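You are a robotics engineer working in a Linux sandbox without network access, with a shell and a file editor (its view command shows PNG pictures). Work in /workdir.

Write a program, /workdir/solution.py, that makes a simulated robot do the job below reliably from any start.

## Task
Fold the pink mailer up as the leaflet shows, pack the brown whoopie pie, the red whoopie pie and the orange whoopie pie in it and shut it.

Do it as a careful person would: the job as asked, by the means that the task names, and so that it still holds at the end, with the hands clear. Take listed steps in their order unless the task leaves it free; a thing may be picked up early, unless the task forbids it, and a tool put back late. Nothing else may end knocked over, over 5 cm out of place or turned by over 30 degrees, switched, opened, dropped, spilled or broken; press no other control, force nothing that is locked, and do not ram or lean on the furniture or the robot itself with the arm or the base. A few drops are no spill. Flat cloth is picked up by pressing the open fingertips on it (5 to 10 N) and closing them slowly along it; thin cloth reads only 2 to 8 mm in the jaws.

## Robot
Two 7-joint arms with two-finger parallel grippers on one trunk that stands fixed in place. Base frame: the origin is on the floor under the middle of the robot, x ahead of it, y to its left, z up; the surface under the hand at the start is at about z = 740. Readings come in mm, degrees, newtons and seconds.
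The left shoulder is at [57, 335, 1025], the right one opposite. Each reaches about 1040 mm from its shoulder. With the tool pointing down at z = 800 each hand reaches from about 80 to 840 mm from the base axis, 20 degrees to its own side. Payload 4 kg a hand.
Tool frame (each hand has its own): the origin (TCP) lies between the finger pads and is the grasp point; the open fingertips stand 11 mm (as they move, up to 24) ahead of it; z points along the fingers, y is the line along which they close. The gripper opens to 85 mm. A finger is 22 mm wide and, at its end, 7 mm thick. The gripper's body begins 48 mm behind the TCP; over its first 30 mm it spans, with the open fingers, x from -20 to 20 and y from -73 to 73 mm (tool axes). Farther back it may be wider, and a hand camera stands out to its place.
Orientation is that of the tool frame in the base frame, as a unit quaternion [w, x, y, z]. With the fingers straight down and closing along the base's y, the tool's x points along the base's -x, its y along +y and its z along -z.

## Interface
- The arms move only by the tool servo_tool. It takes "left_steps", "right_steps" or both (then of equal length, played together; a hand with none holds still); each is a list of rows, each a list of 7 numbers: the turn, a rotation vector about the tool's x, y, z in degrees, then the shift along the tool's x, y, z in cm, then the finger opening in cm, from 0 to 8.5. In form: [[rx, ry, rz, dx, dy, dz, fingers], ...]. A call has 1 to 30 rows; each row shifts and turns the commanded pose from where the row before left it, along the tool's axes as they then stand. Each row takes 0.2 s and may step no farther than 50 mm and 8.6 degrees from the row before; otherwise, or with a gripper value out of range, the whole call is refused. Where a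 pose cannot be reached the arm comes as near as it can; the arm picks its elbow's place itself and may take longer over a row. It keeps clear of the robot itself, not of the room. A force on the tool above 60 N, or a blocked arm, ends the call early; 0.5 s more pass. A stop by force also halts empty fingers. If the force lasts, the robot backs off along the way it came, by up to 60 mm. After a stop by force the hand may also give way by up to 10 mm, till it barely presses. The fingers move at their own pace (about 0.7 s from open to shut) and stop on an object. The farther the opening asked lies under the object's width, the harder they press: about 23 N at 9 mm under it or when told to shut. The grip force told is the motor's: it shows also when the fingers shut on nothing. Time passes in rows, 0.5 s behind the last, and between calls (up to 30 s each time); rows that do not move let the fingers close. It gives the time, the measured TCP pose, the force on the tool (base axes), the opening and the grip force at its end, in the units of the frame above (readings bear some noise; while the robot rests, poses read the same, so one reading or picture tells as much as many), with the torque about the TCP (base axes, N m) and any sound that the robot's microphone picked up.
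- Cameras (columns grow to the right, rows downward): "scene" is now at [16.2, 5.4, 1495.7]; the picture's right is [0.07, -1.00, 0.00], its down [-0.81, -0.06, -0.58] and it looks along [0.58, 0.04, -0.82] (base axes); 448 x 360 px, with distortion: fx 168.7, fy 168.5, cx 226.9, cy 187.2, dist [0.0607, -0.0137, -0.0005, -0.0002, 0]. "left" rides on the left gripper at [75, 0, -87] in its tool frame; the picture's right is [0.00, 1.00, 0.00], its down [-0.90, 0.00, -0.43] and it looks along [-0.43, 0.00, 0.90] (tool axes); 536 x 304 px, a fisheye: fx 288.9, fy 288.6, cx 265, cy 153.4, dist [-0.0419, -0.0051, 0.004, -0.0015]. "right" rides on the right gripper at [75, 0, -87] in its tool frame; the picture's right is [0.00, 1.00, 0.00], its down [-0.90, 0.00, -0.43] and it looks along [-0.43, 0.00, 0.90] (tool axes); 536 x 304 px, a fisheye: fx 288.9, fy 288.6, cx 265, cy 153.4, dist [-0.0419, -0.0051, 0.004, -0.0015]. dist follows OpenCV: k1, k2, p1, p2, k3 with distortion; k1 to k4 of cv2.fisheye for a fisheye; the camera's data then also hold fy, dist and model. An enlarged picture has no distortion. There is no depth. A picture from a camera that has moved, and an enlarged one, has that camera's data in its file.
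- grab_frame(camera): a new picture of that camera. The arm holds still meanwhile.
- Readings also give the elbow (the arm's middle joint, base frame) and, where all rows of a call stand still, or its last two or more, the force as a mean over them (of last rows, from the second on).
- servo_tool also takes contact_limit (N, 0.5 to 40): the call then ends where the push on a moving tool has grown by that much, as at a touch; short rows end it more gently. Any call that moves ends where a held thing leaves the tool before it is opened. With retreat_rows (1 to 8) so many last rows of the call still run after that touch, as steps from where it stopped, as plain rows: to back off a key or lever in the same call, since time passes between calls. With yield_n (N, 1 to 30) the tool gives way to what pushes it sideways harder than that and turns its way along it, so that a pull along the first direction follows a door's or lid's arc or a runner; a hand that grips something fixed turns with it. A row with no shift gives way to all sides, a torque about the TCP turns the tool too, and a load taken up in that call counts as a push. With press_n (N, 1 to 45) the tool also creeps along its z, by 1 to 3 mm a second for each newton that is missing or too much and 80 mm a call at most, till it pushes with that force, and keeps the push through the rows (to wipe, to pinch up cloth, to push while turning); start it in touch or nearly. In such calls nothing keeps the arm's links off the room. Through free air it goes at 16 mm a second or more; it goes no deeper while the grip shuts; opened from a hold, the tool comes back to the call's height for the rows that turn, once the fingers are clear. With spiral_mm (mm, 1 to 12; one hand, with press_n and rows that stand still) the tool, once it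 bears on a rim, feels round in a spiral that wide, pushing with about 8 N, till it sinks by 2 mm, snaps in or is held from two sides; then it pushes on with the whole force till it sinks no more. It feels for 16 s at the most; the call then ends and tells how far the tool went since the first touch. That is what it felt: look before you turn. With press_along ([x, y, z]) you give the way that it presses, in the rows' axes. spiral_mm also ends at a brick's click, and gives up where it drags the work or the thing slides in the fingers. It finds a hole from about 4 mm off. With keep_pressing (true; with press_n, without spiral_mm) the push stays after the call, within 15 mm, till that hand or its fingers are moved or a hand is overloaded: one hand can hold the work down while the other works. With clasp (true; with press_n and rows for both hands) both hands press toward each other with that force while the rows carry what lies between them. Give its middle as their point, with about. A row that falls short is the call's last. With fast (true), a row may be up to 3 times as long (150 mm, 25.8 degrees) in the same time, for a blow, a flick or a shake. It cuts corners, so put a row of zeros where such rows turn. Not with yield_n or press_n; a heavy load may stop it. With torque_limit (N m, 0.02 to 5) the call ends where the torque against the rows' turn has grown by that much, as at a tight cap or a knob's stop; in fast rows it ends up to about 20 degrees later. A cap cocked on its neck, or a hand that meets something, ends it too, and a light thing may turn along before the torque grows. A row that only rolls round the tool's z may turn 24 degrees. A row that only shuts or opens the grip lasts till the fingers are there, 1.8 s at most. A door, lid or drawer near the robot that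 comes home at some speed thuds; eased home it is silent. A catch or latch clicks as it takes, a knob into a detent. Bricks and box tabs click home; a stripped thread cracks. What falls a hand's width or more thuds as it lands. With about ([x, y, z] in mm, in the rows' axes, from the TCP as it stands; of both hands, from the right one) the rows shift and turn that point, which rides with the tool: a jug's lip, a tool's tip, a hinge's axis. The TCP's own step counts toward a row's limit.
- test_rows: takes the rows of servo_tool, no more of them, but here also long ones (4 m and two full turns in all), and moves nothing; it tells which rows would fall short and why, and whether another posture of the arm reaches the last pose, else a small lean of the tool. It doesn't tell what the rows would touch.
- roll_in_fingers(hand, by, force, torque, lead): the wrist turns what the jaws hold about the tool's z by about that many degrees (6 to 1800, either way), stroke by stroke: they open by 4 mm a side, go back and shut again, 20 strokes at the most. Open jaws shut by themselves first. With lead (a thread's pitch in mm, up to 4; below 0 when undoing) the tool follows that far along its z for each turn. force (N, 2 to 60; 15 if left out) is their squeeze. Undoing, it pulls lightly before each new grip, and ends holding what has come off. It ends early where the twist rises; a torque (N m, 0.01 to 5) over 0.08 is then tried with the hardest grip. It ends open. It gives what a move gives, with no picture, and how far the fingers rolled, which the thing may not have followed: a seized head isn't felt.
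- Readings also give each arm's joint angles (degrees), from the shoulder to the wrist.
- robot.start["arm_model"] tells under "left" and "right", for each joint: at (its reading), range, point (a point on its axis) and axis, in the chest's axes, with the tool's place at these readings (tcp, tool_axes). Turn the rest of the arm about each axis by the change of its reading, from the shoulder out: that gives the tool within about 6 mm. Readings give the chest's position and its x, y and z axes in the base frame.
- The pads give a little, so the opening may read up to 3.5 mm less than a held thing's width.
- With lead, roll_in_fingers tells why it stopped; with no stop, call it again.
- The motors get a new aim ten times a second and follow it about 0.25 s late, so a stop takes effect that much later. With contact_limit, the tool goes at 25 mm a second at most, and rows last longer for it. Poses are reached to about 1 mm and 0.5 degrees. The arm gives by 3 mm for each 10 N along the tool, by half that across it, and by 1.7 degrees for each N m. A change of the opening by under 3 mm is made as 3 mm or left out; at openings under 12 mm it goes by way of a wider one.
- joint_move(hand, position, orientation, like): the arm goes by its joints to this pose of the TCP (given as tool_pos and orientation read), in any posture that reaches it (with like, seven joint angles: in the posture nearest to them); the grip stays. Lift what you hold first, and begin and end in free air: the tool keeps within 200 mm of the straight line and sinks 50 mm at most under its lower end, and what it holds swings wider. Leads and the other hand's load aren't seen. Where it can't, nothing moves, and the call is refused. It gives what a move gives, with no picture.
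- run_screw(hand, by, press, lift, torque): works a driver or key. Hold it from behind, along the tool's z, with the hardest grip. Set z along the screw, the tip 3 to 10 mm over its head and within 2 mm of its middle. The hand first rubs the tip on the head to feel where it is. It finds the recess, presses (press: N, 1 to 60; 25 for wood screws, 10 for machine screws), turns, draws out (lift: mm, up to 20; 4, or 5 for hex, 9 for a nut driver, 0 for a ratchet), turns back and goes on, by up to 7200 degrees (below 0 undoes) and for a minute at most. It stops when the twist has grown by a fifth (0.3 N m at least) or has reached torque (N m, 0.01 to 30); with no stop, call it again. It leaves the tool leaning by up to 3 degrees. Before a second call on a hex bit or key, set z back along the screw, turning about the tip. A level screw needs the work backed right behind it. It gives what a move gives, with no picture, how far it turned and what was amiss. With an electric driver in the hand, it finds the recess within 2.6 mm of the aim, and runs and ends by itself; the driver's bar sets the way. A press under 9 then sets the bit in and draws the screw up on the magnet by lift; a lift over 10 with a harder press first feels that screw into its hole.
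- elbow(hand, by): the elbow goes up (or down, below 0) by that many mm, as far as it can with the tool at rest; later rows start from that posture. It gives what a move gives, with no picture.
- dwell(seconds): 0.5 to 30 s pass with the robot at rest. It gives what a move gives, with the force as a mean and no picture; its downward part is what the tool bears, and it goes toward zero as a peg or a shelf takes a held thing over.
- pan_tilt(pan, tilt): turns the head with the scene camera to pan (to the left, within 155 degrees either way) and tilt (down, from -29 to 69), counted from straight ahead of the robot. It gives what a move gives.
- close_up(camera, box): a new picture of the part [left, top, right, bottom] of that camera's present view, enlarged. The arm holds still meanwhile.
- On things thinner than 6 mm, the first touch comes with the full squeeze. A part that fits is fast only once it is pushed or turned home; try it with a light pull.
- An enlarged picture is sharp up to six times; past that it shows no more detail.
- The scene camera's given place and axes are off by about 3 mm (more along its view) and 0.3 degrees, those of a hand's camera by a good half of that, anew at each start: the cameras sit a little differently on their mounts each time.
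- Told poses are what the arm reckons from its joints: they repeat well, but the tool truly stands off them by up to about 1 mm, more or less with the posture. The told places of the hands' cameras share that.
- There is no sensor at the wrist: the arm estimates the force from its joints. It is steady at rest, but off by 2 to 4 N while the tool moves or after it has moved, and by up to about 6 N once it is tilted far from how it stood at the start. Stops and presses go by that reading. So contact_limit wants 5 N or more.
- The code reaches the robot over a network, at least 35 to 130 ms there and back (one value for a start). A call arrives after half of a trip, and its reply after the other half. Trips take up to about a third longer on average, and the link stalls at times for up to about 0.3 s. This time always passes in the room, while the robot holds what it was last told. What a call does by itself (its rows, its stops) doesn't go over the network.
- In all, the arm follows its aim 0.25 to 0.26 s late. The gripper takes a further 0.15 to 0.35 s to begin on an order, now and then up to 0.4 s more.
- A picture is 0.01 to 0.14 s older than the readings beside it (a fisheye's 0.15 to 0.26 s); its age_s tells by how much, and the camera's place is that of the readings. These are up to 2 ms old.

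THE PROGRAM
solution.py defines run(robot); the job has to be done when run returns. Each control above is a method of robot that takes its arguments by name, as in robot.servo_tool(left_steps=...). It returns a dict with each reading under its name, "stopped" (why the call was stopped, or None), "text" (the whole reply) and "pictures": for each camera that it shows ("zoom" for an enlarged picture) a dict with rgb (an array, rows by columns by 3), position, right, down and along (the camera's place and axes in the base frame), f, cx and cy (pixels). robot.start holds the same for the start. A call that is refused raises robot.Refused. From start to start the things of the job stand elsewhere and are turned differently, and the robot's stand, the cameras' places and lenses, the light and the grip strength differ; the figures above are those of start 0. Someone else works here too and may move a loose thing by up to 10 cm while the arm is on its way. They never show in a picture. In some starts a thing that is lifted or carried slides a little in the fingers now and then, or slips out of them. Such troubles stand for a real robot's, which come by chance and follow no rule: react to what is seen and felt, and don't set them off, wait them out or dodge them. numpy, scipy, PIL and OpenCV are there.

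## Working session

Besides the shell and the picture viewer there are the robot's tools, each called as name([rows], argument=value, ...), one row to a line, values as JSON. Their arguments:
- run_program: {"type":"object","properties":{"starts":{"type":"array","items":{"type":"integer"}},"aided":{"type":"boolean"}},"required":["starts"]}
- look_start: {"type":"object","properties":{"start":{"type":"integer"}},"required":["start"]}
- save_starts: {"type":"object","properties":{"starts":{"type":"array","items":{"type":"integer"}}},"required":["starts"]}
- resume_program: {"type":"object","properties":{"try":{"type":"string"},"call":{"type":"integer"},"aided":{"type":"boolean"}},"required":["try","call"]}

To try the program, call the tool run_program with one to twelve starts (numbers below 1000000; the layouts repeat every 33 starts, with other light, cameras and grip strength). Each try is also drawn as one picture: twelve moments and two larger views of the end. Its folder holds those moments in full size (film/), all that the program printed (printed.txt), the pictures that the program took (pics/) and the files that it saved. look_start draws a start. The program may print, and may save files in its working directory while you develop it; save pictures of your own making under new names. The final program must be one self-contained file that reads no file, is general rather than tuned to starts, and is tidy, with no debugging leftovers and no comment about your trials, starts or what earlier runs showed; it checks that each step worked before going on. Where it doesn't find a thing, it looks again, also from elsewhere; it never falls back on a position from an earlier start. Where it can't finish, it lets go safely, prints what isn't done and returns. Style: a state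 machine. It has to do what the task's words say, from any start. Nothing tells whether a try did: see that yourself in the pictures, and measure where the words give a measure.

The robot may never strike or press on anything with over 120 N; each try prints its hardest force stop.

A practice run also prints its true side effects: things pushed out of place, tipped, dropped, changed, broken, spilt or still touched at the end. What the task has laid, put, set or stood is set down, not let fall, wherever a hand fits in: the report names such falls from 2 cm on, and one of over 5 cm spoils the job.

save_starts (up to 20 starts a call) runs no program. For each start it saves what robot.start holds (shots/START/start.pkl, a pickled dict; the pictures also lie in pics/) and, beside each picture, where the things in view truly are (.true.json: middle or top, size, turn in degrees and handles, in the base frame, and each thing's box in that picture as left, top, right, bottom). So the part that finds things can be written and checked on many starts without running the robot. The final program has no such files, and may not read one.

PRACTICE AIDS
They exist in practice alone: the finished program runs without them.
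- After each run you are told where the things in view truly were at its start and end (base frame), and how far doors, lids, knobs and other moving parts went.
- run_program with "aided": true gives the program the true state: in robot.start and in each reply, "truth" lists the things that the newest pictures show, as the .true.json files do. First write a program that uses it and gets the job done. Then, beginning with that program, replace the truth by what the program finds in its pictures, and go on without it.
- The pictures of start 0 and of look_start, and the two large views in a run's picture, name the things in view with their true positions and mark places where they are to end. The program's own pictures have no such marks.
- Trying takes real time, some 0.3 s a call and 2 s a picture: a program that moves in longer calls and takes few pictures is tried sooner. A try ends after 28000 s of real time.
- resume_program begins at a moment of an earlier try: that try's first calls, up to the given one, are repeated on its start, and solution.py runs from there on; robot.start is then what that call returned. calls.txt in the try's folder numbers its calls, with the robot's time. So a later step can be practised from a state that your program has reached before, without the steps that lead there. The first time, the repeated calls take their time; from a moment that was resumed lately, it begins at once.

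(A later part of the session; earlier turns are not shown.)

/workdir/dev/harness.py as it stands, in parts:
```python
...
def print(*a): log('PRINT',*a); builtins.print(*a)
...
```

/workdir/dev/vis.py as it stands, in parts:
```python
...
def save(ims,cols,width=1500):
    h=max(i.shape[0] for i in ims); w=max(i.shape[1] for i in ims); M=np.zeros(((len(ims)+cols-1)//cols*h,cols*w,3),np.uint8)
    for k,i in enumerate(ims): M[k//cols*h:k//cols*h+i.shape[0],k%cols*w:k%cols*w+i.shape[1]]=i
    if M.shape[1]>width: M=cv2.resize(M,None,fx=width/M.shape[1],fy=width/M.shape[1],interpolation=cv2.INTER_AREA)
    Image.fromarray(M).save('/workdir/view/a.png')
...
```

```bash
cd /workdir; cat src/d_z_pies.py; cat src/i_states.py; cat src/a_head.py; cat src/f_eyes.py
```

```text
# ---------------------------------------------------------------------------------------------------
# The pies: each has a round, pale sticker with a dark ring on its top
# ---------------------------------------------------------------------------------------------------

PIE_RADIUS = 26.5
PIE_MIDDLE = 16.5
BOARD_HEIGHT = 10.0
STICKER_HEIGHT = 35.5
STICKER_RADIUS = 14.5
RING_RADIUS = 11.5
PIE_TINTS = {"brown": (-20, -1.4, -1.0), "red": (-1, -0.53, -1.05), "orange": (-45, -0.55, -0.52)}
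TINT_SPREAD = (27, 1.1, 1.4)


def foot_of(sticker):
    """How high above the table a pie stands: it is on the board or on the table itself."""
    foot = sticker[2] - STICKER_HEIGHT - TABLE_HEIGHT
    return max(foot, BOARD_HEIGHT) if foot > 3 else 0


class TopView:
    """A picture's log colours on the level of centre, on a grid that reaches beyond span mm from it."""

    BORDER = 32

    def __init__(self, view, centre, span, cell):
        steps = np.arange(-span - self.BORDER, span + self.BORDER, cell)
        self.spots = np.stack(np.meshgrid(steps, steps, 0), -1)[:, :, 0] + centre
        pixels = view.project(self.spots)
        self.colour = np.log(view.sample(view.rgb, pixels) + 0.04)
        self.shown = view.shows(pixels)
        self.searched = self.shown & (np.abs(self.spots - centre).max(-1) <= span)
        self.cell = cell

    def sectors(self, layer, inner, outer):
        """A layer's means over the six sectors of a ring round each spot."""
        offsets = np.arange(-int(outer / self.cell), int(outer / self.cell) + 1) * self.cell
        plane = offsets + 1j * offsets[:, None]
        ring, sector = (inner <= abs(plane)) & (abs(plane) < outer), np.floor(np.angle(plane) / np.pi * 3) % 6
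        masks = [ring & (sector == k) for k in range(6)]
        return np.array([cv2.filter2D(layer, -1, (mask / mask.sum()).astype(np.float32)) for mask in masks])

    def peaks(self, score, plausible):
        """The plausible spots at which the score peaks, each with its score, best first."""
        peaks = (score == cv2.dilate(score, np.ones((int(44 / self.cell) | 1,) * 2))) & plausible & self.searched
        return sorted(zip(self.spots[peaks], score[peaks]), key=lambda found: -found[1])


def find_stickers(view, centre, span, cell=1.0):
    """The pale discs on the level of centre and within span mm of it, with how well they stand out."""
    top = TopView(view, centre, span, cell)
    paleness = 1.5 * top.colour[..., 2] - 0.5 * top.colour[..., 0]
    disc, rim, dome = (top.sectors(paleness, *ring) for ring in ((0, STICKER_RADIUS), (7, STICKER_RADIUS), (15.5, 21)))
    contrast = (rim - dome).min(0)
    score = np.where(disc.mean(0) > -1, contrast + (disc - dome).mean(0), 0)
    return top.peaks(score, (contrast > 0.18) & (score > 0.55))


def find_outlines(view, centre, span):
    """The same for pies seen from nearly above, by their round outline: where their stickers would be."""
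    drop = (STICKER_HEIGHT - PIE_MIDDLE) * EZ
    top = TopView(view, centre - drop, span, 1.5)
    inside, outside = (top.sectors(top.colour, PIE_RADIUS + gap, PIE_RADIUS + gap + 4) for gap in (-5.5, 1.5))
    contrast, mottle = (np.linalg.norm(inside - other, axis=-1) for other in (outside, inside.mean(0)))
    score = 2 * (contrast.min(0) + contrast.mean(0) - mottle.mean(0))
    steep = unit(view.eye - top.spots)[..., 2] > cos(38)
    whole = top.sectors(top.shown.astype(np.float32), PIE_RADIUS, top.BORDER).min(0) > 0.99
    return [(spot + drop, strength) for spot, strength in top.peaks(score, steep & whole & (contrast.min(0) > 0.15))]


def pie_tint(view, sticker):
    """Hue, log saturation and log brightness of the dome round a sticker, on the side toward the camera."""
    near = unit((view.eye - sticker) * (1, 1, 0))
    dome = [sticker + radius * turn_z(angle) @ near - drop * EZ
            for angle in range(-100, 101, 10) for radius, drop in ((20, 2.5), (23, 4.5))]
    red, green, blue = np.log(view.sample(view.rgb, view.project(np.array(dome))) + 0.02).T
    chroma = np.median(red - green) + 1j * np.median(blue - green)
    return vec(np.angle(chroma, deg=True), np.log(abs(chroma) + 1e-3), np.median(green))


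def name_pies(view, stickers, colours):
    """Give each of these colours to the sticker that suits it best, and no sticker two of them."""
    merits = np.zeros((len(stickers), len(colours)))
    for row, (spot, strength) in zip(merits, stickers):
        misfits = (pie_tint(view, spot) - [PIE_TINTS[colour] for colour in colours]) / TINT_SPREAD
        row[:] = np.maximum(0, min(strength, 1.5) - 0.4 - (misfits ** 2).sum(1))
    return {colours[j]: stickers[i][0] for i, j in zip(*linear_sum_assignment(merits, maximize=True)) if merits[i, j]}


def measure_sticker(view, guess, span):
    """The middle of the sticker near the guess in a close view, or None. Its ring's size tells how far it is."""
    spokes = np.exp(2j * np.pi * np.arange(40) / 40)
    radii = np.arange(8.25, 15.3, 0.25)
    brightness = np.log(view.green)
    for reach, pitch in ((span, 1.0), (1, 0.2)):
        steps = np.arange(-reach, reach + pitch / 2, pitch)
        shifts = (steps + 1j * steps[:, None]).ravel()
        circles = shifts[:, None, None] + radii[:, None] * spokes
        points = guess + circles.real[..., None] * EX + circles.imag[..., None] * EY
        profile = view.sample(brightness, view.project(points))
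        darkness = (np.minimum(profile[:, :-10], profile[:, 10:]) - profile[:, 5:-5]).mean(-1)
        i, j = np.unravel_index(darkness[:, 1:-1].argmax(), darkness[:, 1:-1].shape)
        guess = guess + (shifts[i].real, shifts[i].imag, 0)
    before, peak, after = darkness[i, j:j + 3]
    if peak < 0.1:
        return None
    radius = radii[j + 6] + 0.25 * np.clip(0.5 * (before - after) / min(before - 2 * peak + after, -1e-6), -1, 1)
    return view.eye + (guess - view.eye) * RING_RADIUS / radius


def is_left_behind(view, sticker, lift):
    """Whether a sticker is seen to have risen much less than the hand. A squeezed pie's ring does not tell
    how far it is, so this goes by the line of sight."""
    seen = measure_sticker(view, sticker + lift / 2 * EZ, lift)
    if seen is None:
        return False
    now, before = seen - view.eye, sticker - view.eye
    return now[2] * np.hypot(*before[:2]) / np.hypot(*now[:2]) - before[2] < lift - 5


# ---------------------------------------------------------------------------------------------------
# The state machine
#
# A state has worked once the creases of its outcome rest about as given, the first of them at the least
# angle or more; states without an outcome check their work themselves. Then the next state follows.
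# After a failure the hands withdraw, and the state is entered again, or the earlier one that is named.
# ---------------------------------------------------------------------------------------------------

State = namedtuple("State", "action arguments outcome least back_to", defaults=((), {}, 0, None))
ATTEMPTS = 6


def side_states(hand):
    return {
        f"raise the {hand} side": State(Job.raise_side, (hand,), side_folds(hand, 51), 45),
        f"roll the {hand} side in": State(Job.roll_side_in, (hand,), side_folds(hand, 90), 78),
        f"lock the {hand} side": State(Job.lock_side, (hand,)),
    }


STATES = {
    "find the mailer": State(Job.survey),
    "pull the blank free": State(Job.pull_free),
    "lay the blank at the table's edge": State(Job.lay_at_edge),
    "measure the blank": State(Job.measure_blank),
    "raise the back wall": State(Job.raise_back_wall, (),
                                 {"back": 92, "lid": -20, "left back ear": -40, "right back ear": -40}, 86),
    "raise the front wall": State(Job.raise_front_wall, (),
                                  {"front": 93, "left front ear": -37, "right front ear": -37}, 86),
    "push the mailer back from the edge": State(Job.move_to_bench),
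    **{f"turn the {hand} {end} ear in": State(Job.turn_ear_in, (hand, sense), {f"{hand} {end} ear": 86}, 70)
       for hand in (RIGHT, LEFT) for end, sense in (("front", -1), ("back", 1))},
    **side_states(LEFT),
    **side_states(RIGHT),
    "bring the box near the pies": State(Job.bring_near),
    **{f"pack the {colour} pie": State(Job.pack_pie, (colour,)) for colour in PIES},
    **{f"turn the {hand} wing in": State(Job.turn_wing_in, (hand,), {hand + " wing": 93, "lid": -20}, 78)
       for hand in HANDS},
    "crease the flap": State(Job.crease_flap, (), {"flap": 66, "lid": -20}, 50),
    "lower the lid": State(Job.crease_lid, (), {"lid": 47, "flap": 66}, 35),
    "tuck the flap in": State(Job.tuck_in, (), {"lid": 71, "flap": 102}, 60),
    "press the lid shut": State(Job.press_shut, (), {"lid": 91, "flap": 89}, 84, back_to="tuck the flap in"),
}


def enter(job, state, disturbed):
    """Carry a state out and check it. After a disturbance, first see what is left to do."""
    if disturbed and job.table:
        job.look(*state.outcome)
        if state.outcome and job.mailer.folds[next(iter(state.outcome))] >= state.least:
            return
    state.action(job, *state.arguments)
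    if state.outcome:
        job.verify(state.outcome, state.least)


def run(robot):
    job, names, failures = Job(robot), list(STATES), Counter()
    index, disturbed = 0, False
    while index < len(names):
        name = names[index]
        job.attempt = min(failures[name], 3)
        try:
            enter(job, STATES[name], disturbed)
            index, disturbed = index + 1, False
        except Exception as trouble:
            print(f"Could not {name}: {trouble}")
            failures[name] += 1
            job.withdraw()
            if failures[name] == ATTEMPTS:
                print("Not done: " + "; ".join(names[index:]))
                return
            index, disturbed = names.index(getattr(trouble, "back_to", None) or STATES[name].back_to or name), True
    job.park(*HANDS)
    print("The mailer is folded up, packed and shut.")
"""Fold the pink mailer, pack the three whoopie pies in it and shut it.

The program is a state machine (see STATES). In most states one hand holds the mailer, the cameras
measure it, the other hand folds a part of it, and the cameras check what came of that.

Units are mm, degrees, newtons and seconds. The mailer's frame has its origin on the table under the
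middle of the floor panel, X to its right, Y toward the lid and Z up.
"""
from collections import Counter, namedtuple
from contextlib import suppress

import cv2
import numpy as np
from scipy.optimize import linear_sum_assignment
from scipy.spatial.transform import Rotation

LEFT, RIGHT = "left", "right"
HANDS = (LEFT, RIGHT)
SIDE = {LEFT: -1, RIGHT: 1}
OTHER = {LEFT: RIGHT, RIGHT: LEFT}
TABLE_HEIGHT = 740.0


class Trouble(Exception):
    """A step did not come out as it should. It may name an earlier state that can put this right."""

    def __init__(self, reason, back_to=None):
        super().__init__(reason)
        self.back_to = back_to


def vec(*values):
    return np.array(values, float)


def sin(degrees):
    return np.sin(np.radians(degrees))


def cos(degrees):
    return np.cos(np.radians(degrees))


def unit(v):
    return v / (np.linalg.norm(v, axis=-1, keepdims=True) + 1e-12)


def wrap(degrees):
    return (degrees + 180) % 360 - 180


def rotation(vector):
    """Matrix of a rotation vector given in degrees."""
    return cv2.Rodrigues(np.radians(np.asarray(vector, float)))[0]


def turn_z(degrees):
    return rotation((0, 0, degrees))


EX, EY, EZ = np.eye(3)


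class Eyes:
    """Takes pictures with the three cameras."""

    def __init__(self, robot):
        self.robot = robot
        self.cameras = {name: Camera(name) for name in ("scene", *HANDS)}
        for hand in HANDS:
            self.cameras[hand].grey = table_colour(robot.start["pictures"][hand]["rgb"])
        self.overview = None

    def turn_head(self, pan, tilt):
        self.robot.pan_tilt(pan=pan, tilt=tilt)
        self.overview = View(self.robot.grab_frame(camera="scene")["pictures"]["scene"], Camera("scene"))

    def from_hand(self, hand):
        return View(self.robot.grab_frame(camera=hand)["pictures"][hand], self.cameras[hand])

    def from_head(self, points):
        """The head camera's picture, enlarged till the points just fit in."""
        pixels = np.clip(self.overview.project(np.asarray(points, float)), 0, self.overview.size - 1)
        box = [int(v) for v in (*pixels.min(0), *pixels.max(0) + 1)]
        return View(self.robot.close_up(camera="scene", box=box)["pictures"]["zoom"], self.cameras["scene"])

    def on_mailer(self, mailer, border=25):
        points = mailer.place(PATTERN.panel, PATTERN.point)
        return self.from_head(np.vstack([points + (dx, dy, 0) for dx in (-border, border) for dy in (-border, border)]))
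```

```bash
cd /workdir; cat src/e_arms.py; cat dev/harness.py; ls runs | tail -20; ls runs/102_start18 runs/102_start18/pics | head -100
```

```text
# ---------------------------------------------------------------------------------------------------
# The arms
#
# A pose is [x, y, z of the fingertips' middle, lean toward x, lean toward y, heading, opening]. The
# lean is the way the hand's body stands off the vertical; the heading is where its camera sits.
# ---------------------------------------------------------------------------------------------------

LOWEST_HEADING = {LEFT: -215, RIGHT: -200}  # from here the wrist can turn once round
WRIST_LENGTH = 309.5
SHORTEST_ARM, LONGEST_ARM = 262.0, 724.0  # from the shoulder to the wrist
SHOULDER_ROOM = 155.0  # how far a wrist keeps from the other arm's shoulder
MOST_ROWS = 30
ELBOW_OUT = [-89, 24, -94, 109, 24, 74, 77]


def tip_offset(opening):
    """How far the fingertips stand ahead of the TCP."""
    return np.sqrt(57.5 ** 2 - (opening / 2 - 5.7) ** 2) - 33.2


def swing(lean):
    return rotation((-lean[1], lean[0], 0))


def tool_frame(pose):
    axes = swing(pose[3:5]) @ turn_z(pose[5]) @ np.diag([1.0, -1.0, -1.0])
    return pose[:3] - axes[:, 2] * tip_offset(pose[6]), axes


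def wrist(pose):
    position, axes = tool_frame(pose)
    return position - WRIST_LENGTH * axes[:, 2]


def usable_heading(hand, heading):
    return (heading - LOWEST_HEADING[hand]) % 360 + LOWEST_HEADING[hand]


def pose_of(hand, tip, back, camera_side, opening):
    """The pose whose body lies along back from the fingertips, with the tool's x toward camera_side."""
    lean = unit(back[:2]) * np.degrees(np.arctan2(np.hypot(*back[:2]), back[2]))
    side = swing(lean).T @ camera_side
    return vec(*tip, *lean, usable_heading(hand, np.degrees(np.arctan2(side[1], side[0]))), opening)


def raised(pose, height, opening=None):
    return vec(*pose[:2], pose[2] + height, *pose[3:6], pose[6] if opening is None else opening)


def opened(pose, opening):
    """The pose with the fingers at another opening and the hand itself unmoved."""
    shift = tool_frame(pose)[1][:, 2] * (tip_offset(opening) - tip_offset(pose[6]))
    return vec(*pose[:3] + shift, *pose[3:6], opening)


class Arms:
    """Moves the hands along ways of poses and keeps the latest readings."""

    def __init__(self, robot):
        self.robot = robot
        self.reading = robot.start
        self.heard = ""
        chest, axes = vec(*robot.start["chest position"]), np.array(robot.start["chest axes"])
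        self.shoulder = {hand: chest + robot.start["arm_model"][hand]["point"][1] @ axes for hand in HANDS}
        self.aim = {}
        for hand in HANDS:
            self.adopt(hand)

    def take(self, reply):
        self.reading = reply
        self.heard += " ".join(line for line in reply["text"].splitlines() if line.startswith("heard"))
        return reply

    def axes(self, hand):
        w, x, y, z = self.reading[hand + "_orientation"]
        return Rotation.from_quat([x, y, z, w]).as_matrix()

    def opening(self, hand):
        return self.reading[hand + "_width"]

    def tip(self, hand):
        return self.reading[hand + "_tool_pos"] + self.axes(hand)[:, 2] * tip_offset(self.opening(hand))

    def force(self, hand):
        return vec(*self.reading[hand + "_contact_force"])

    def grips(self, hand):
        return self.reading[hand + "_grip_force"] > 0.35

    def adopt(self, hand):
        """Take the measured pose as the one from which the next rows count."""
        last = self.aim.get(hand)
        opening = min(self.opening(hand), 85) if last is None else last[6]
        axes = self.axes(hand)
        tip = self.reading[hand + "_tool_pos"] + axes[:, 2] * tip_offset(opening)
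        pose = pose_of(hand, tip, -axes[:, 2], axes[:, 0], opening)
        if last is not None:
            pose[5] = last[5] + wrap(pose[5] - last[5])
        self.aim[hand] = pose

    def stretch(self, hand, pose):
        return np.linalg.norm(wrist(pose) - self.shoulder[hand])

    def within_reach(self, hand, pose):
        """The pose, swung about the fingertips as far as the arm's length and the other shoulder ask for."""
        for _ in range(35):
            stretch, axes = self.stretch(hand, pose), tool_frame(pose)[1]
            if np.linalg.norm((wrist(pose) - self.shoulder[OTHER[hand]])[:2]) < SHOULDER_ROOM:
                pivot = SIDE[hand] * unit(np.cross(EY, -axes[:, 2]))
            elif not SHORTEST_ARM <= stretch <= LONGEST_ARM:
                pivot = unit(np.cross(self.shoulder[hand] - pose[:3], axes[:, 2])) * np.sign(stretch - LONGEST_ARM)
            else:
                break
            axes = rotation(pivot) @ axes
            swung = pose_of(hand, pose[:3], -axes[:, 2], axes[:, 0], pose[6])
            swung[5] = pose[5] + wrap(swung[5] - pose[5])
            pose = swung
        return pose

    def subdivide(self, ways, step, turn):
        """The poses of all rows; the hands reach the points of their ways together."""
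        poses = {hand: [self.aim[hand]] for hand in ways}
        for k in range(max(len(way) for way in ways.values())):
            legs = {hand: (poses[hand][-1], way[min(k, len(way) - 1)]) for hand, way in ways.items()}
            needs = [1]
            for start, end in legs.values():
                change = end - start
                needs += [np.linalg.norm(change[:3]) / step, (np.hypot(*change[3:5]) + abs(change[5])) / turn,
                          np.linalg.norm(tool_frame(end)[0] - tool_frame(start)[0]) / max(step, 45)]
            count = int(np.ceil(max(needs) - 1e-6))
            for hand, (start, end) in legs.items():
                poses[hand] += list(np.linspace(start, end, count + 1)[1:])
        return {hand: way[1:] for hand, way in poses.items()}

    def rows(self, hand, poses):
        rows = []
        position, axes = tool_frame(self.aim[hand])
        for pose in poses:
            next_position, next_axes = tool_frame(pose)
            turn = Rotation.from_matrix(axes.T @ next_axes).as_rotvec(degrees=True)
            rows.append([float(v) for v in (*turn, *(axes.T @ (next_position - position) / 10), pose[6] / 10)])
            position, axes = next_position, next_axes
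        return rows

    def move(self, ways, step=45, turn=8, carrying=False, **options):
        """Follow the ways, at most step mm and turn degrees a row. Tells whether the move ended early."""
        poses = self.subdivide({hand: [self.within_reach(hand, pose) for pose in way] for hand, way in ways.items()},
                               step, turn)
        while any(poses.values()):
            steps = {hand + "_steps": self.rows(hand, way[:MOST_ROWS]) for hand, way in poses.items()}
            reply = self.take(self.robot.servo_tool(**steps, **options))
            for hand, way in poses.items():
                self.aim[hand] = way[:MOST_ROWS][-1]
            short = "out of reach" in reply["text"]
            if short or reply["stopped"] or "press_n" in options:
                for hand in poses:
                    self.adopt(hand)
            if short:
                raise Trouble("a pose is out of reach")
            done = MOST_ROWS
            if reply["stopped"]:
                if "left the tool" not in reply["text"]:
                    if "contact_limit" in options:
                        return True
                    raise Trouble("a hand met something: " + reply["stopped"])
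                if carrying and not any(map(self.grips, poses)):
                    return True
                done = int(reply["text"].partition("stopped in row ")[2].split()[0].strip(":"))
            poses = {hand: way[done:] for hand, way in poses.items()}
            if reply["stopped"] and any(poses.values()):
                poses = self.subdivide(poses, step, turn)
        return False

    def travel(self, ways, **options):
        """A move that ends in free air, where the measured pose is the commanded one."""
        ended_early = self.move(ways, **options)
        for hand in ways:
            self.adopt(hand)
        return ended_early

    def touch(self, hand, pose):
        """Go slowly toward the pose till the hand meets something. Returns the fingertips' place, or None."""
        return self.tip(hand) if self.move({hand: [pose]}, step=4, contact_limit=6) else None

    def press_down(self, hand, force):
        """Bear down, and keep doing so till the hand is moved again."""
        down = [float(v) for v in self.axes(hand).T @ -EZ]
        self.move({hand: [self.aim[hand]] * 6}, press_n=force, keep_pressing=True, press_along=down)

    def wait(self, seconds):
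        self.take(self.robot.dwell(seconds=seconds))

    def change_posture(self, hand, pose):
        """Go to the pose by the joints, ending with the elbow up and outward."""
        position, axes = tool_frame(pose)
        x, y, z, w = Rotation.from_matrix(axes).as_quat()
        self.take(self.robot.joint_move(hand=hand, position=[float(v) for v in position],
                                        orientation=[float(v) for v in (w, x, y, z)], like=ELBOW_OUT))
        self.aim[hand][5] = pose[5]
        self.adopt(hand)


# ---- dev harness ----
import builtins, traceback, pickle, json
np.set_printoptions(precision=1,suppress=True,linewidth=200)
_log=open('log.txt','w'); _j=open('joints.txt','w'); _c=open('calls.pkl','wb')
def log(*a):
    _log.write(' '.join(str(x) for x in a)+'\n'); _log.flush()
def print(*a): log('PRINT',*a); builtins.print(*a)
TN={'front wall':'front','back wall':'back','lid':'lid','tuck flap':'flap'}
for _h in HANDS: TN.update({_h+' outer wall':_h+' outer',_h+' wall top':_h+' top',_h+' inner wall':_h+' inner',_h+' front ear':_h+' front ear',_h+' back ear':_h+' back ear',_h+' lid wing':_h+' wing'})
def short(n): return ''.join(w[0] for w in n.split()).capitalize() if ' ' in n else n
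class Spy:
    def __init__(s,robot):
        s.r=robot; s.start=robot.start; s.Refused=robot.Refused; s.n=0; s.T={}; s.seen=[]; s.t=0; s.take(robot.start)
    def take(s,r):
        s.t=r.get('t',s.t)
        if r.get('pictures'):
            s.seen=[]
            for t in r.get('truth') or []:
                k=t['name'].replace('pink mailer','').strip() or 'box'; k=TN.get(k,k); s.T[k]=t; s.seen.append(k)
        return r
    def __getattr__(s,name):
        def call(**k):
            r=s.take(getattr(s.r,name)(**k)); s.n+=1
            if 'left_joint angles' in r: _j.write('%d %s %s\n'%(s.n,name,' '.join('%.0f'%v for h in HANDS for v in r[h+'_joint angles']))); _j.flush()
            if 'left_joint angles' in r: pickle.dump((s.n,name,k,{h:(r[h+'_joint angles'],r[h+'_tool_pos'],r[h+'_orientation'],r[h+'_contact_force'],r[h+'_width']) for h in HANDS},r['stopped'],r['text'][:300]),_c); _c.flush()
            extra=[l for l in r.get('text','').split('\n') if l.startswith(('heard','stopped')) or 'reach' in l]
            if extra and not ('contact_limit' in k and r['stopped']): log('   call',s.n,name,extra)
            return r
        return call
    def truth(s):
        if 'box' not in s.T: return None
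        t=s.T['box']; ys=[]
        for k in ('front','back','left outer','right outer'):
            if k in s.seen:
                a=s.T[k]['axis']; ys.append((np.degrees(np.arctan2(a[1],a[0]))-t['yaw']+45)%90-45)
        return Mailer(*t['centre'][:2],t['yaw']+(np.clip(np.mean(ys),-.5,.5) if ys else 0),740,{k:s.T[k]['now'] if k in s.T else 0 for k in PATTERN.names[1:]})
def save_state(r,J,name):
    o=J.eyes.overview
    d=dict(name=name,n=r.n,mailer=J.mailer and vars(J.mailer),cams={k:(c.grey,c.error) for k,c in J.eyes.cameras.items()},over=o and {k:v for k,v in o.picture.items() if k!='rgb'},
        table=J.table and {**vars(J.table),'distances':J.table.distances.astype(np.float16)},aim=J.arms.aim,shoulder=J.arms.shoulder,extra={k:v for k,v in vars(J).items() if k not in('arms','eyes','mailer','table') and not callable(v)})
    pickle.dump(d,open('state_%03d_%s.pkl'%(r.n,name.replace(' ','_').replace("'",'')),'wb'))
def load_state(r,blob):
    import base64,zlib
    d=pickle.loads(zlib.decompress(base64.b64decode(blob))); r.n=d['n']
    if 'left_tool_pos' not in r.start: r.start=r.dwell(seconds=0.5)
    r.start={**r.start,'arm_model':{h:{'point':np.zeros((2,3))} for h in HANDS},'pictures':{h:{'rgb':np.zeros((20,20,3),np.uint8)} for h in HANDS}}
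    J=Job(r); J.arms.shoulder=d['shoulder']; J.arms.aim=d['aim']; J.mailer=Mailer(**d['mailer']); vars(J).update(d['extra'])
    for k,(g,e) in d['cams'].items(): J.eyes.cameras[k].grey=g; J.eyes.cameras[k].error=e
    J.eyes.overview=View({**d['over'],'rgb':np.zeros((360,448,3),np.uint8)},Camera('scene'))
    J.table=Table.__new__(Table); vars(J.table).update(d['table']); J.table.distances=J.table.distances.astype(np.float32)
    return J,d['name']
def traced(r,J):
    views=[]; seen=set()
    for nm in ('from_hand','from_head'):
        def mk(f):
            def g(*a): v=f(*a); views.append(v); seen.update(r.seen); return v
            return g
        setattr(J.eyes,nm,mk(getattr(J.eyes,nm)))
    def mk(name):
        f=getattr(J,name)
        def g(*a,**k):
            before=J.mailer and J.mailer.changed({}); views.clear(); seen.clear(); out=None
            try: out=f(*a,**k)
            finally:
                if name in ('look','calibrate'):
                    t=r.truth(); m=J.mailer
                    if t: fs=' '.join('%s %.0f/%s'%(short(k),v,'%.0f'%t.folds[k] if k in seen else '?') for k,v in m.folds.items() if k in a or (k in seen and abs(v-t.folds[k])>4))
                    else: fs=' '.join('%s %.0f'%(short(k),v) for k,v in m.folds.items() if k in a)
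                    log('  ',r.n,'t%.0f'%r.t,name,'%.0f %.0f %.1f'%(m.x,m.y,m.yaw),'mv %.0f'%(out or 0),'err %.1f %.1f %.1f'%(m.x-t.x,m.y-t.y,wrap(m.yaw-t.yaw)) if t else '',fs)
                    pickle.dump(dict(views=[(v.camera.name,v.picture,v.camera.grey,v.camera.error) for v in views],before=vars(before),after=vars(m),truth=t and vars(t),seen=set(seen),args=a),open('look_%03d.pkl'%r.n,'wb'))
                elif name in('home_in_on_pie','spot_pie') and out is not None and a[0]+' whoopie pie' in r.T: log('  ',r.n,name,a[0],out,'err',out-r.T[a[0]+' whoopie pie']['centre']-vec(0,0,19.5))
                elif name=='packed_pies': log('  ',r.n,name,out,'truth',[J.mailer.local(t['centre'])[:2] for k,t in r.T.items() if k.endswith('whoopie pie') and abs(J.mailer.local(t['centre'])[0])<120])
                else: log('  ',r.n,'t%.0f'%r.t,name,[x if isinstance(x,str) else round(float(x)) for x in a if isinstance(x,(str,int,float))],'' if out is None else np.round(out*1,1),'w %.1f grip %.1f'%(J.arms.opening(LEFT),J.arms.reading['left_grip_force']) if name=='lift_pie' else '')
            return out
        setattr(J,name,g)
    for n in TRACE:
        if hasattr(J,n): mk(n)
TRACE=['turn_pie_over','lift_pie','look','calibrate','slide_blank','home_in_on_pie','packed_pies','push_left','withdraw']
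BLOB=None; LAST=None
_run,_enter,_Job=run,enter,Job
class Finished(BaseException): pass
def run(robot):
    global Job,enter
    r=Spy(robot)
    J,first=load_state(r,BLOB) if BLOB else (Job(r),None)
    traced(r,J); Job=lambda robot:J; pending=[first]
    def enter(job,state,disturbed):
        name=[k for k,v in STATES.items() if v is state][0]
        if pending[0] and name!=pending[0]: return
        pending[0]=None
        log(r.n,'t%.0f'%r.t,'==',name); save_state(r,J,name); HOOK(name,J,r)
        _enter(job,state,disturbed)
        if LAST and LAST in name: raise Finished()
    try: _run(r)
    except Finished: pass
    except Exception: log(traceback.format_exc()[-900:]); builtins.print('CRASH')
def HOOK(name,J,r): pass
095_start145
095_start146
095_start147
095_start148
095_start149
095_start156
095_start160
096_start142
096_start147
097_start147
098_start147
099_start147
100_start147
101_start147
102_start1
102_start18
102_start30
102_start49
102_start57
102_start9
runs/102_start18:
calls.pkl
calls.txt
down_081.pkl
down_083.pkl
down_095.pkl
down_152.pkl
down_154.pkl
down_165.pkl
film
film.png
joints.txt
log.txt
look_012.pkl
pics
printed.txt
solution.py
state_000_find_the_mailer.pkl
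state_013_test.pkl

runs/102_start18/pics:
000_left.json
000_left.png
000_right.json
000_right.png
000_scene.json
000_scene.png
006_scene.json
006_scene.png
007_zoom.json
007_zoom.png
008_zoom.json
008_zoom.png
010_right.json
010_right.png
013_right.json
013_right.png
017_zoom.json
017_zoom.png
020_zoom.json
020_zoom.png
021_zoom.json
021_zoom.png
024_left.json
024_left.png
026_left.json
026_left.png
028_left.json
028_left.png
033_left.json
033_left.png
053_zoom.json
053_zoom.png
054_zoom.json
054_zoom.png
057_left.json
057_left.png
059_left.json
059_left.png
061_left.json
061_left.png
066_left.json
066_left.png
075_left.json
075_left.png
077_left.json
077_left.png
080_left.json
080_left.png
098_zoom.json
098_zoom.png
099_zoom.json
099_zoom.png
101_left.json
101_left.png
103_left.json
103_left.png
118_left.json
118_left.png
120_left.json
120_left.png
123_left.json
123_left.png
126_zoom.json
126_zoom.png
128_left.json
128_left.png
130_left.json
130_left.png
134_zoom.json
134_zoom.png
136_left.json
136_left.png
138_left.json
138_left.png
151_zoom.json
151_zoom.png
153_left.json
153_left.png
155_left.json
```

```bash
cd /workdir; for s in 18 30 9 57 49 1; do echo "=== $s"; grep -v "^   [0-9]* t[0-9]* lift_pie" runs/102_start$s/log.txt | cut -c1-200 | tail -n +4; done
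```

```text
=== 18
   23 home_in_on_pie brown [839.5 195.6 786.9] err [-4.5 -0.4  1.4]
brown mode 2 [840.5  75.6 775.5]
   39 t77 turn_pie_over [190]  
   49 home_in_on_pie brown [809.8  13.5 777.8] err [-4.2 -0.5  2.3]
brown OK
   64 home_in_on_pie red [755.5 189.  786.5] err [-4.5 -1.   1. ]
red mode 0 [755.5 189.  786.5]
   75 t141 turn_pie_over [100]  
   down [733.  203.2] -> [751.5 214.2] ['orange'] truth [750.0, 217.0, 766.0]
   down [751.5 214.2] -> [752.  217.7] ['orange'] truth [750.0, 217.0, 766.0]
   93 t178 turn_pie_over [110]  
   down [752.  217.7] -> None ['red', 'orange'] truth [746.0, 249.0, 762.0]
   113 t205 home_in_on_pie ['red']  
red FAIL the red pie does not keep its place 
   121 t222 withdraw []  
   130 home_in_on_pie orange [671.3 182.7 786.9] err [-5.7 -1.3  1.4]
orange mode 1 [590.3 160.7 775.5]
   146 t262 turn_pie_over [190]  
   down [576.5 144.3] -> [560.5 155.3] [] truth [676.0, 182.0, 778.0]
   down [560.5 155.3] -> [558.  155.8] [] truth [676.0, 182.0, 778.0]
   call 161 servo_tool ['stopped in row 26 (left hand): the held thing left the tool; the commanded pose is now the measured one']
   163 t292 turn_pie_over [190]  
   down [558.  155.8] -> None ['orange'] truth [534.0, 151.0, 756.0]
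   171 home_in_on_pie orange [528.9 150.3 776.6] err [-5.1 -0.7  1.1]
orange OK
=== 30
   23 home_in_on_pie brown [576.7 156.9 784. ] err [-4.3 -0.1 -1.5]
brown mode 1 [540.6  81.1 775.5]
   39 t67 turn_pie_over [190]  
   down [507.3 110.9] -> [513.8  73.9] ['red', 'orange'] truth [516.0, 74.0, 756.0]
   down [513.8  73.9] -> [511.3  74.4] ['red', 'orange'] truth [516.0, 74.0, 756.0]
   56 t98 turn_pie_over [190]  
   down [511.3  74.4] -> None ['brown', 'red', 'orange'] truth [484.0, 71.0, 756.0]
   64 home_in_on_pie brown [480.3  71.5 773.6] err [-3.7  0.5 -1.9]
brown OK
   79 home_in_on_pie red [652.3 120.6 783.6] err [-4.7 -0.4 -1.9]
   call 81 servo_tool ['stopped in row 2 (left hand): the held thing left the tool; the commanded pose is now the measured one']
red mode 2 [578.6  25.9 775.5]
   95 t162 turn_pie_over [190]  
   down [601.6  33. ] -> [551.1  21.5] ['orange'] truth [553.0, 22.0, 756.0]
   down [551.1  21.5] -> [548.6  22. ] ['orange'] truth [553.0, 22.0, 756.0]
   112 t195 turn_pie_over [190]  
   down [548.6  22. ] -> None ['red', 'orange'] truth [523.0, 17.0, 756.0]
   120 home_in_on_pie red [519.7  17.2 773.6] err [-3.3  0.2 -1.9]
red OK
   140 home_in_on_pie orange [728.9  84.1 783.4] err [-4.1 -0.9 -2.1]
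orange mode 0 [728.9  84.1 783.4]
   150 t258 turn_pie_over [200]  
   down [729.9  46. ] -> [707.9  75. ] [] truth [702.0, 73.0, 766.0]
   down [707.9  75. ] -> [703.9  72.5] [] truth [702.0, 73.0, 766.0]
   call 163 servo_tool ['stopped in row 2 (left hand): the held thing left the tool; the commanded pose is now the measured one']
   167 t293 turn_pie_over [200]  
   down [703.9  72.5] -> [672.9  50.5] [] truth [673.0, 52.0, 763.0]
   down [619.9  46. ] -> None ['orange'] truth [673.0, 52.0, 763.0]
   183 t320 home_in_on_pie ['orange']  
orange FAIL the orange pie does not keep its place 
   191 t338 withdraw []  
=== 9
   23 home_in_on_pie brown [704.8 147.9 784.1] err [-0.2  0.9 -1.4]
brown mode 0 [704.8 147.9 784.1]
   33 t62 turn_pie_over [220]  
   down [674.1 156.3] -> [682.1 128.3] ['red', 'orange'] truth [674.0, 129.0, 766.0]
   down [682.1 128.3] -> [681.1 130.3] ['red', 'orange'] truth [674.0, 129.0, 766.0]
   50 t96 turn_pie_over [220]  
   down [681.1 130.3] -> None ['red', 'brown', 'orange'] truth [656.0, 108.0, 762.0]
   70 t129 home_in_on_pie ['brown']  
brown FAIL the brown pie does not keep its place 
   78 t145 withdraw []  
   87 home_in_on_pie red [633.4 192.7 785.6] err [-0.6  0.7  0.1]
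   call 92 servo_tool ['stopped in row 4 (left hand): the held thing left the tool; the commanded pose is now the measured one']
red mode 1 [597.6 116.7 775.5]
   103 t185 turn_pie_over [190]  
   125 t218 home_in_on_pie ['red']  
red FAIL the red pie does not keep its place 
   133 t234 withdraw []  
   142 home_in_on_pie orange [562.6 238.3 785.6] err [-0.4  1.3  0.1]
orange mode 2 [503.6 133.8 775.5]
   158 t272 turn_pie_over [190]  
   down [523.7 149.7] -> [476.2 124.7] [] truth [474.0, 126.0, 756.0]
   down [476.2 124.7] -> [473.7 125.2] [] truth [474.0, 126.0, 756.0]
   call 174 servo_tool ['left hand out of reach, approached as far as the arm can: row 3 (row 3: joint 6, 7 at its end (1 is at the shoulder); short by 6.0 mm and 1.0 degrees)']
   174 t299 turn_pie_over [190]  
   174 t299 home_in_on_pie ['orange']  
orange FAIL a pose is out of reach 
   185 t328 withdraw []  
=== 57
   23 home_in_on_pie brown [656.1 236.6 782.2] err [-1.9 -1.4 -3.3]
brown mode 0 [656.1 236.6 782.2]
   34 t65 turn_pie_over [110]  
   down [678.  244.7] -> [650.  260.2] ['orange', 'red'] truth [647.0, 263.0, 766.0]
   down [650.  260.2] -> [650.5 262.2] ['red', 'orange'] truth [647.0, 263.0, 766.0]
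   52 t103 turn_pie_over [110]  
   down [650.5 262.2] -> None ['red', 'brown', 'orange'] truth [638.0, 293.0, 762.0]
   72 t131 home_in_on_pie ['brown']  
brown FAIL the brown pie does not keep its place 
   80 t147 withdraw []  
   89 home_in_on_pie red [577.9 202.3 782.6] err [-2.1 -0.7 -2.9]
red mode 1 [598.4 120.8 775.5]
   105 t186 turn_pie_over [230]  
   down [587.5 117.1] -> [582.   98.1] ['orange'] truth [582.0, 100.0, 756.0]
   down [582.   98.1] -> [582.5  98.6] ['orange'] truth [582.0, 100.0, 756.0]
   122 t218 turn_pie_over [220]  
   down [582.5  98.6] -> None ['red', 'orange'] truth [561.0, 79.0, 756.0]
   130 home_in_on_pie red [559.7  77.8 773. ] err [-1.3 -1.2 -2.5]
   call 133 servo_tool ['stopped in row 2 (left hand): the held thing left the tool; the commanded pose is now the measured one']
red OK
   151 home_in_on_pie orange [502.  167.8 783.3] err [-1.  -1.2 -2.2]
orange mode 2 [402.6 100.5 775.5]
   call 165 servo_tool ['left hand out of reach, approached as far as the arm can: row 25 (row 25: joint 6, 7 at its end (1 is at the shoulder); short by 1.0 mm and 5.0 degrees)']
   165 t282 turn_pie_over [190]  
orange FAIL a pose is out of reach 
   176 t310 withdraw []  
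=== 49
   23 home_in_on_pie brown [524.1 228.3 782.5] err [-0.9 -1.7 -3. ]
brown mode 0 [524.1 228.3 782.5]
   33 t58 turn_pie_over [210]  
   down [561.7 242.9] -> None ['red', 'orange'] truth [476.0, 200.0, 762.0]
   down [451.7 242.9] -> [476.2 199.9] ['red', 'orange'] truth [476.0, 200.0, 762.0]
   down [476.2 199.9] -> [476.7 200.4] ['red', 'orange'] truth [476.0, 200.0, 762.0]
   call 48 servo_tool ['stopped in row 2 (left hand): the held thing left the tool; the commanded pose is now the measured one']
   call 50 servo_tool ['left hand out of reach, approached as far as the arm can: row 26 (row 26: joint 6, 7 at its end (1 is at the shoulder); short by 1.0 mm and 5.0 degrees)']
   50 t87 turn_pie_over [210]  
   50 t87 home_in_on_pie ['brown']  
brown FAIL a pose is out of reach 
   61 t118 withdraw []  
   70 home_in_on_pie red [604.4 253.7 782.9] err [-0.6 -1.3 -2.6]
   call 72 servo_tool ['stopped in row 2 (left hand): the held thing left the tool; the commanded pose is now the measured one']
red mode 1 [605.9 169.8 775.5]
   call 82 servo_tool ['stopped in row 2 (left hand): the held thing left the tool; the commanded pose is now the measured one']
   86 t160 turn_pie_over [240]  
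   down [568.3 166.8] -> [583.8 141.8] ['orange'] truth [584.0, 143.0, 756.0]
   down [583.8 141.8] -> [582.8 142.3] ['orange'] truth [584.0, 143.0, 756.0]
   call 100 servo_tool ['stopped in row 3 (left hand): the held thing left the tool; the commanded pose is now the measured one']
   104 t195 turn_pie_over [230]  
   down [582.8 142.3] -> [599.8 160.8] ['orange'] truth [597.0, 159.0, 766.0]
   down [458.3 166.8] -> None ['orange'] truth [597.0, 159.0, 766.0]
   down [678.3 166.8] -> None ['orange'] truth [597.0, 159.0, 766.0]
   down [606.  254.5] -> None ['orange'] truth [597.0, 159.0, 766.0]
   down [496.  254.5] -> None ['orange'] truth [597.0, 159.0, 766.0]
   down [716.  254.5] -> None ['orange'] truth [597.0, 159.0, 766.0]
   116 t211 home_in_on_pie ['red']  
red FAIL the red pie is not to be seen 
   124 t226 withdraw []  
   133 home_in_on_pie orange [684.6 279.  782. ] err [-1.4 -1.  -3.5]
orange mode 2 [688.7 159.1 775.5]
   149 t268 turn_pie_over [220]  
   down [673.6 145.3] -> [666.6 130.8] [] truth [664.0, 131.0, 756.0]
   down [666.6 130.8] -> [664.1 131.3] [] truth [664.0, 131.0, 756.0]
   call 162 servo_tool ['stopped in row 2 (left hand): the held thing left the tool; the commanded pose is now the measured one']
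   166 t301 turn_pie_over [200]  
   down [664.1 131.3] -> None ['orange'] truth [642.0, 122.0, 756.0]
   174 home_in_on_pie orange [641.1 121.8 773. ] err [-0.9 -0.2 -2.5]
orange OK
=== 1
   23 home_in_on_pie brown [675.9 275.7 784.9] err [-1.1 -1.3 -0.6]
brown mode 1 [598.4 243.3 775.5]
   39 t67 turn_pie_over [190]  
   down [581.6 257.9] -> [570.1 235.9] ['red', 'orange'] truth [568.0, 238.0, 756.0]
   down [570.1 235.9] -> [569.1 234.9] ['red', 'orange'] truth [568.0, 238.0, 756.0]
   56 t99 turn_pie_over [200]  
   down [569.1 234.9] -> None ['brown', 'red', 'orange'] truth [542.0, 226.0, 756.0]
   64 home_in_on_pie brown [540.6 224.6 774.8] err [-1.4 -1.4 -0.7]
brown OK
   79 home_in_on_pie red [684.  192.4 784.3] err [-1.  -1.6 -1.2]
   call 81 servo_tool ['stopped in row 2 (left hand): the held thing left the tool; the commanded pose is now the measured one']
   call 86 servo_tool ['stopped in row 2 (left hand): the held thing left the tool; the commanded pose is now the measured one']
red mode 2 [567.4 163.3 775.5]
   call 96 servo_tool ['stopped in row 2 (left hand): the held thing left the tool; the commanded pose is now the measured one']
   call 98 servo_tool ['stopped in row 25 (left hand): the held thing left the tool; the commanded pose is now the measured one']
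   101 t175 turn_pie_over [190]  
   down [540.1 192.1] -> [542.1 158.1] ['orange'] truth [543.0, 160.0, 757.0]
   down [542.1 158.1] -> [542.6 158.6] ['orange'] truth [543.0, 160.0, 757.0]
   118 t207 turn_pie_over [190]  
   down [542.6 158.6] -> None ['red', 'orange'] truth [519.0, 158.0, 758.0]
   126 home_in_on_pie red [517.9 158.6 776.6] err [-1.1  0.6 -0.9]
red OK
   141 home_in_on_pie orange [691.7 108.8 785.5] err [-1.3 -1.2 -0. ]
orange mode 0 [691.7 108.8 785.5]
   call 147 servo_tool ['stopped in row 2 (left hand): the held thing left the tool; the commanded pose is now the measured one']
   151 t267 turn_pie_over [190]  
   160 home_in_on_pie orange [726.1  84.3 784.7] err [-0.9 -1.7 -0.8]
   call 162 servo_tool ['stopped in row 2 (left hand): the held thing left the tool; the commanded pose is now the measured one']
   call 163 servo_tool ['stopped in row 3 (left hand): the held thing left the tool; the commanded pose is now the measured one']
   call 170 servo_tool ['stopped in row 10 (left hand): the held thing left the tool; the commanded pose is now the measured one']
orange OK
```

```bash
cd /workdir; python3 - <<'E'
from PIL import Image
import glob
def near(run,lo,hi):
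    return [f for f in sorted(glob.glob(f'runs/{run}/pics/*_left.png')) if lo<=int(f.split('/')[-1][:3])<=hi]
rows=[near('102_start18',100,125)[:4],near('102_start30',170,195)[-4:],near('102_start9',55,80)[:4],near('102_start9',108,135)[:4]]
W,H=536,304
im=Image.new('RGB',(4*W,4*H))
for i,r in enumerate(rows):
    print(r)
    for j,f in enumerate(r): im.paste(Image.open(f),(j*W,i*H))
im=im.resize((1800,int(1800*4*H/(4*W))))
im.save('view/a.png')
E
```

```text
['runs/102_start18/pics/101_left.png', 'runs/102_start18/pics/103_left.png', 'runs/102_start18/pics/118_left.png', 'runs/102_start18/pics/120_left.png']
['runs/102_start30/pics/187_left.png', 'runs/102_start30/pics/189_left.png']
['runs/102_start9/pics/067_left.png', 'runs/102_start9/pics/069_left.png', 'runs/102_start9/pics/071_left.png', 'runs/102_start9/pics/077_left.png']
['runs/102_start9/pics/108_left.png', 'runs/102_start9/pics/112_left.png', 'runs/102_start9/pics/133_left.png', 'runs/102_start9/pics/135_left.png']
```

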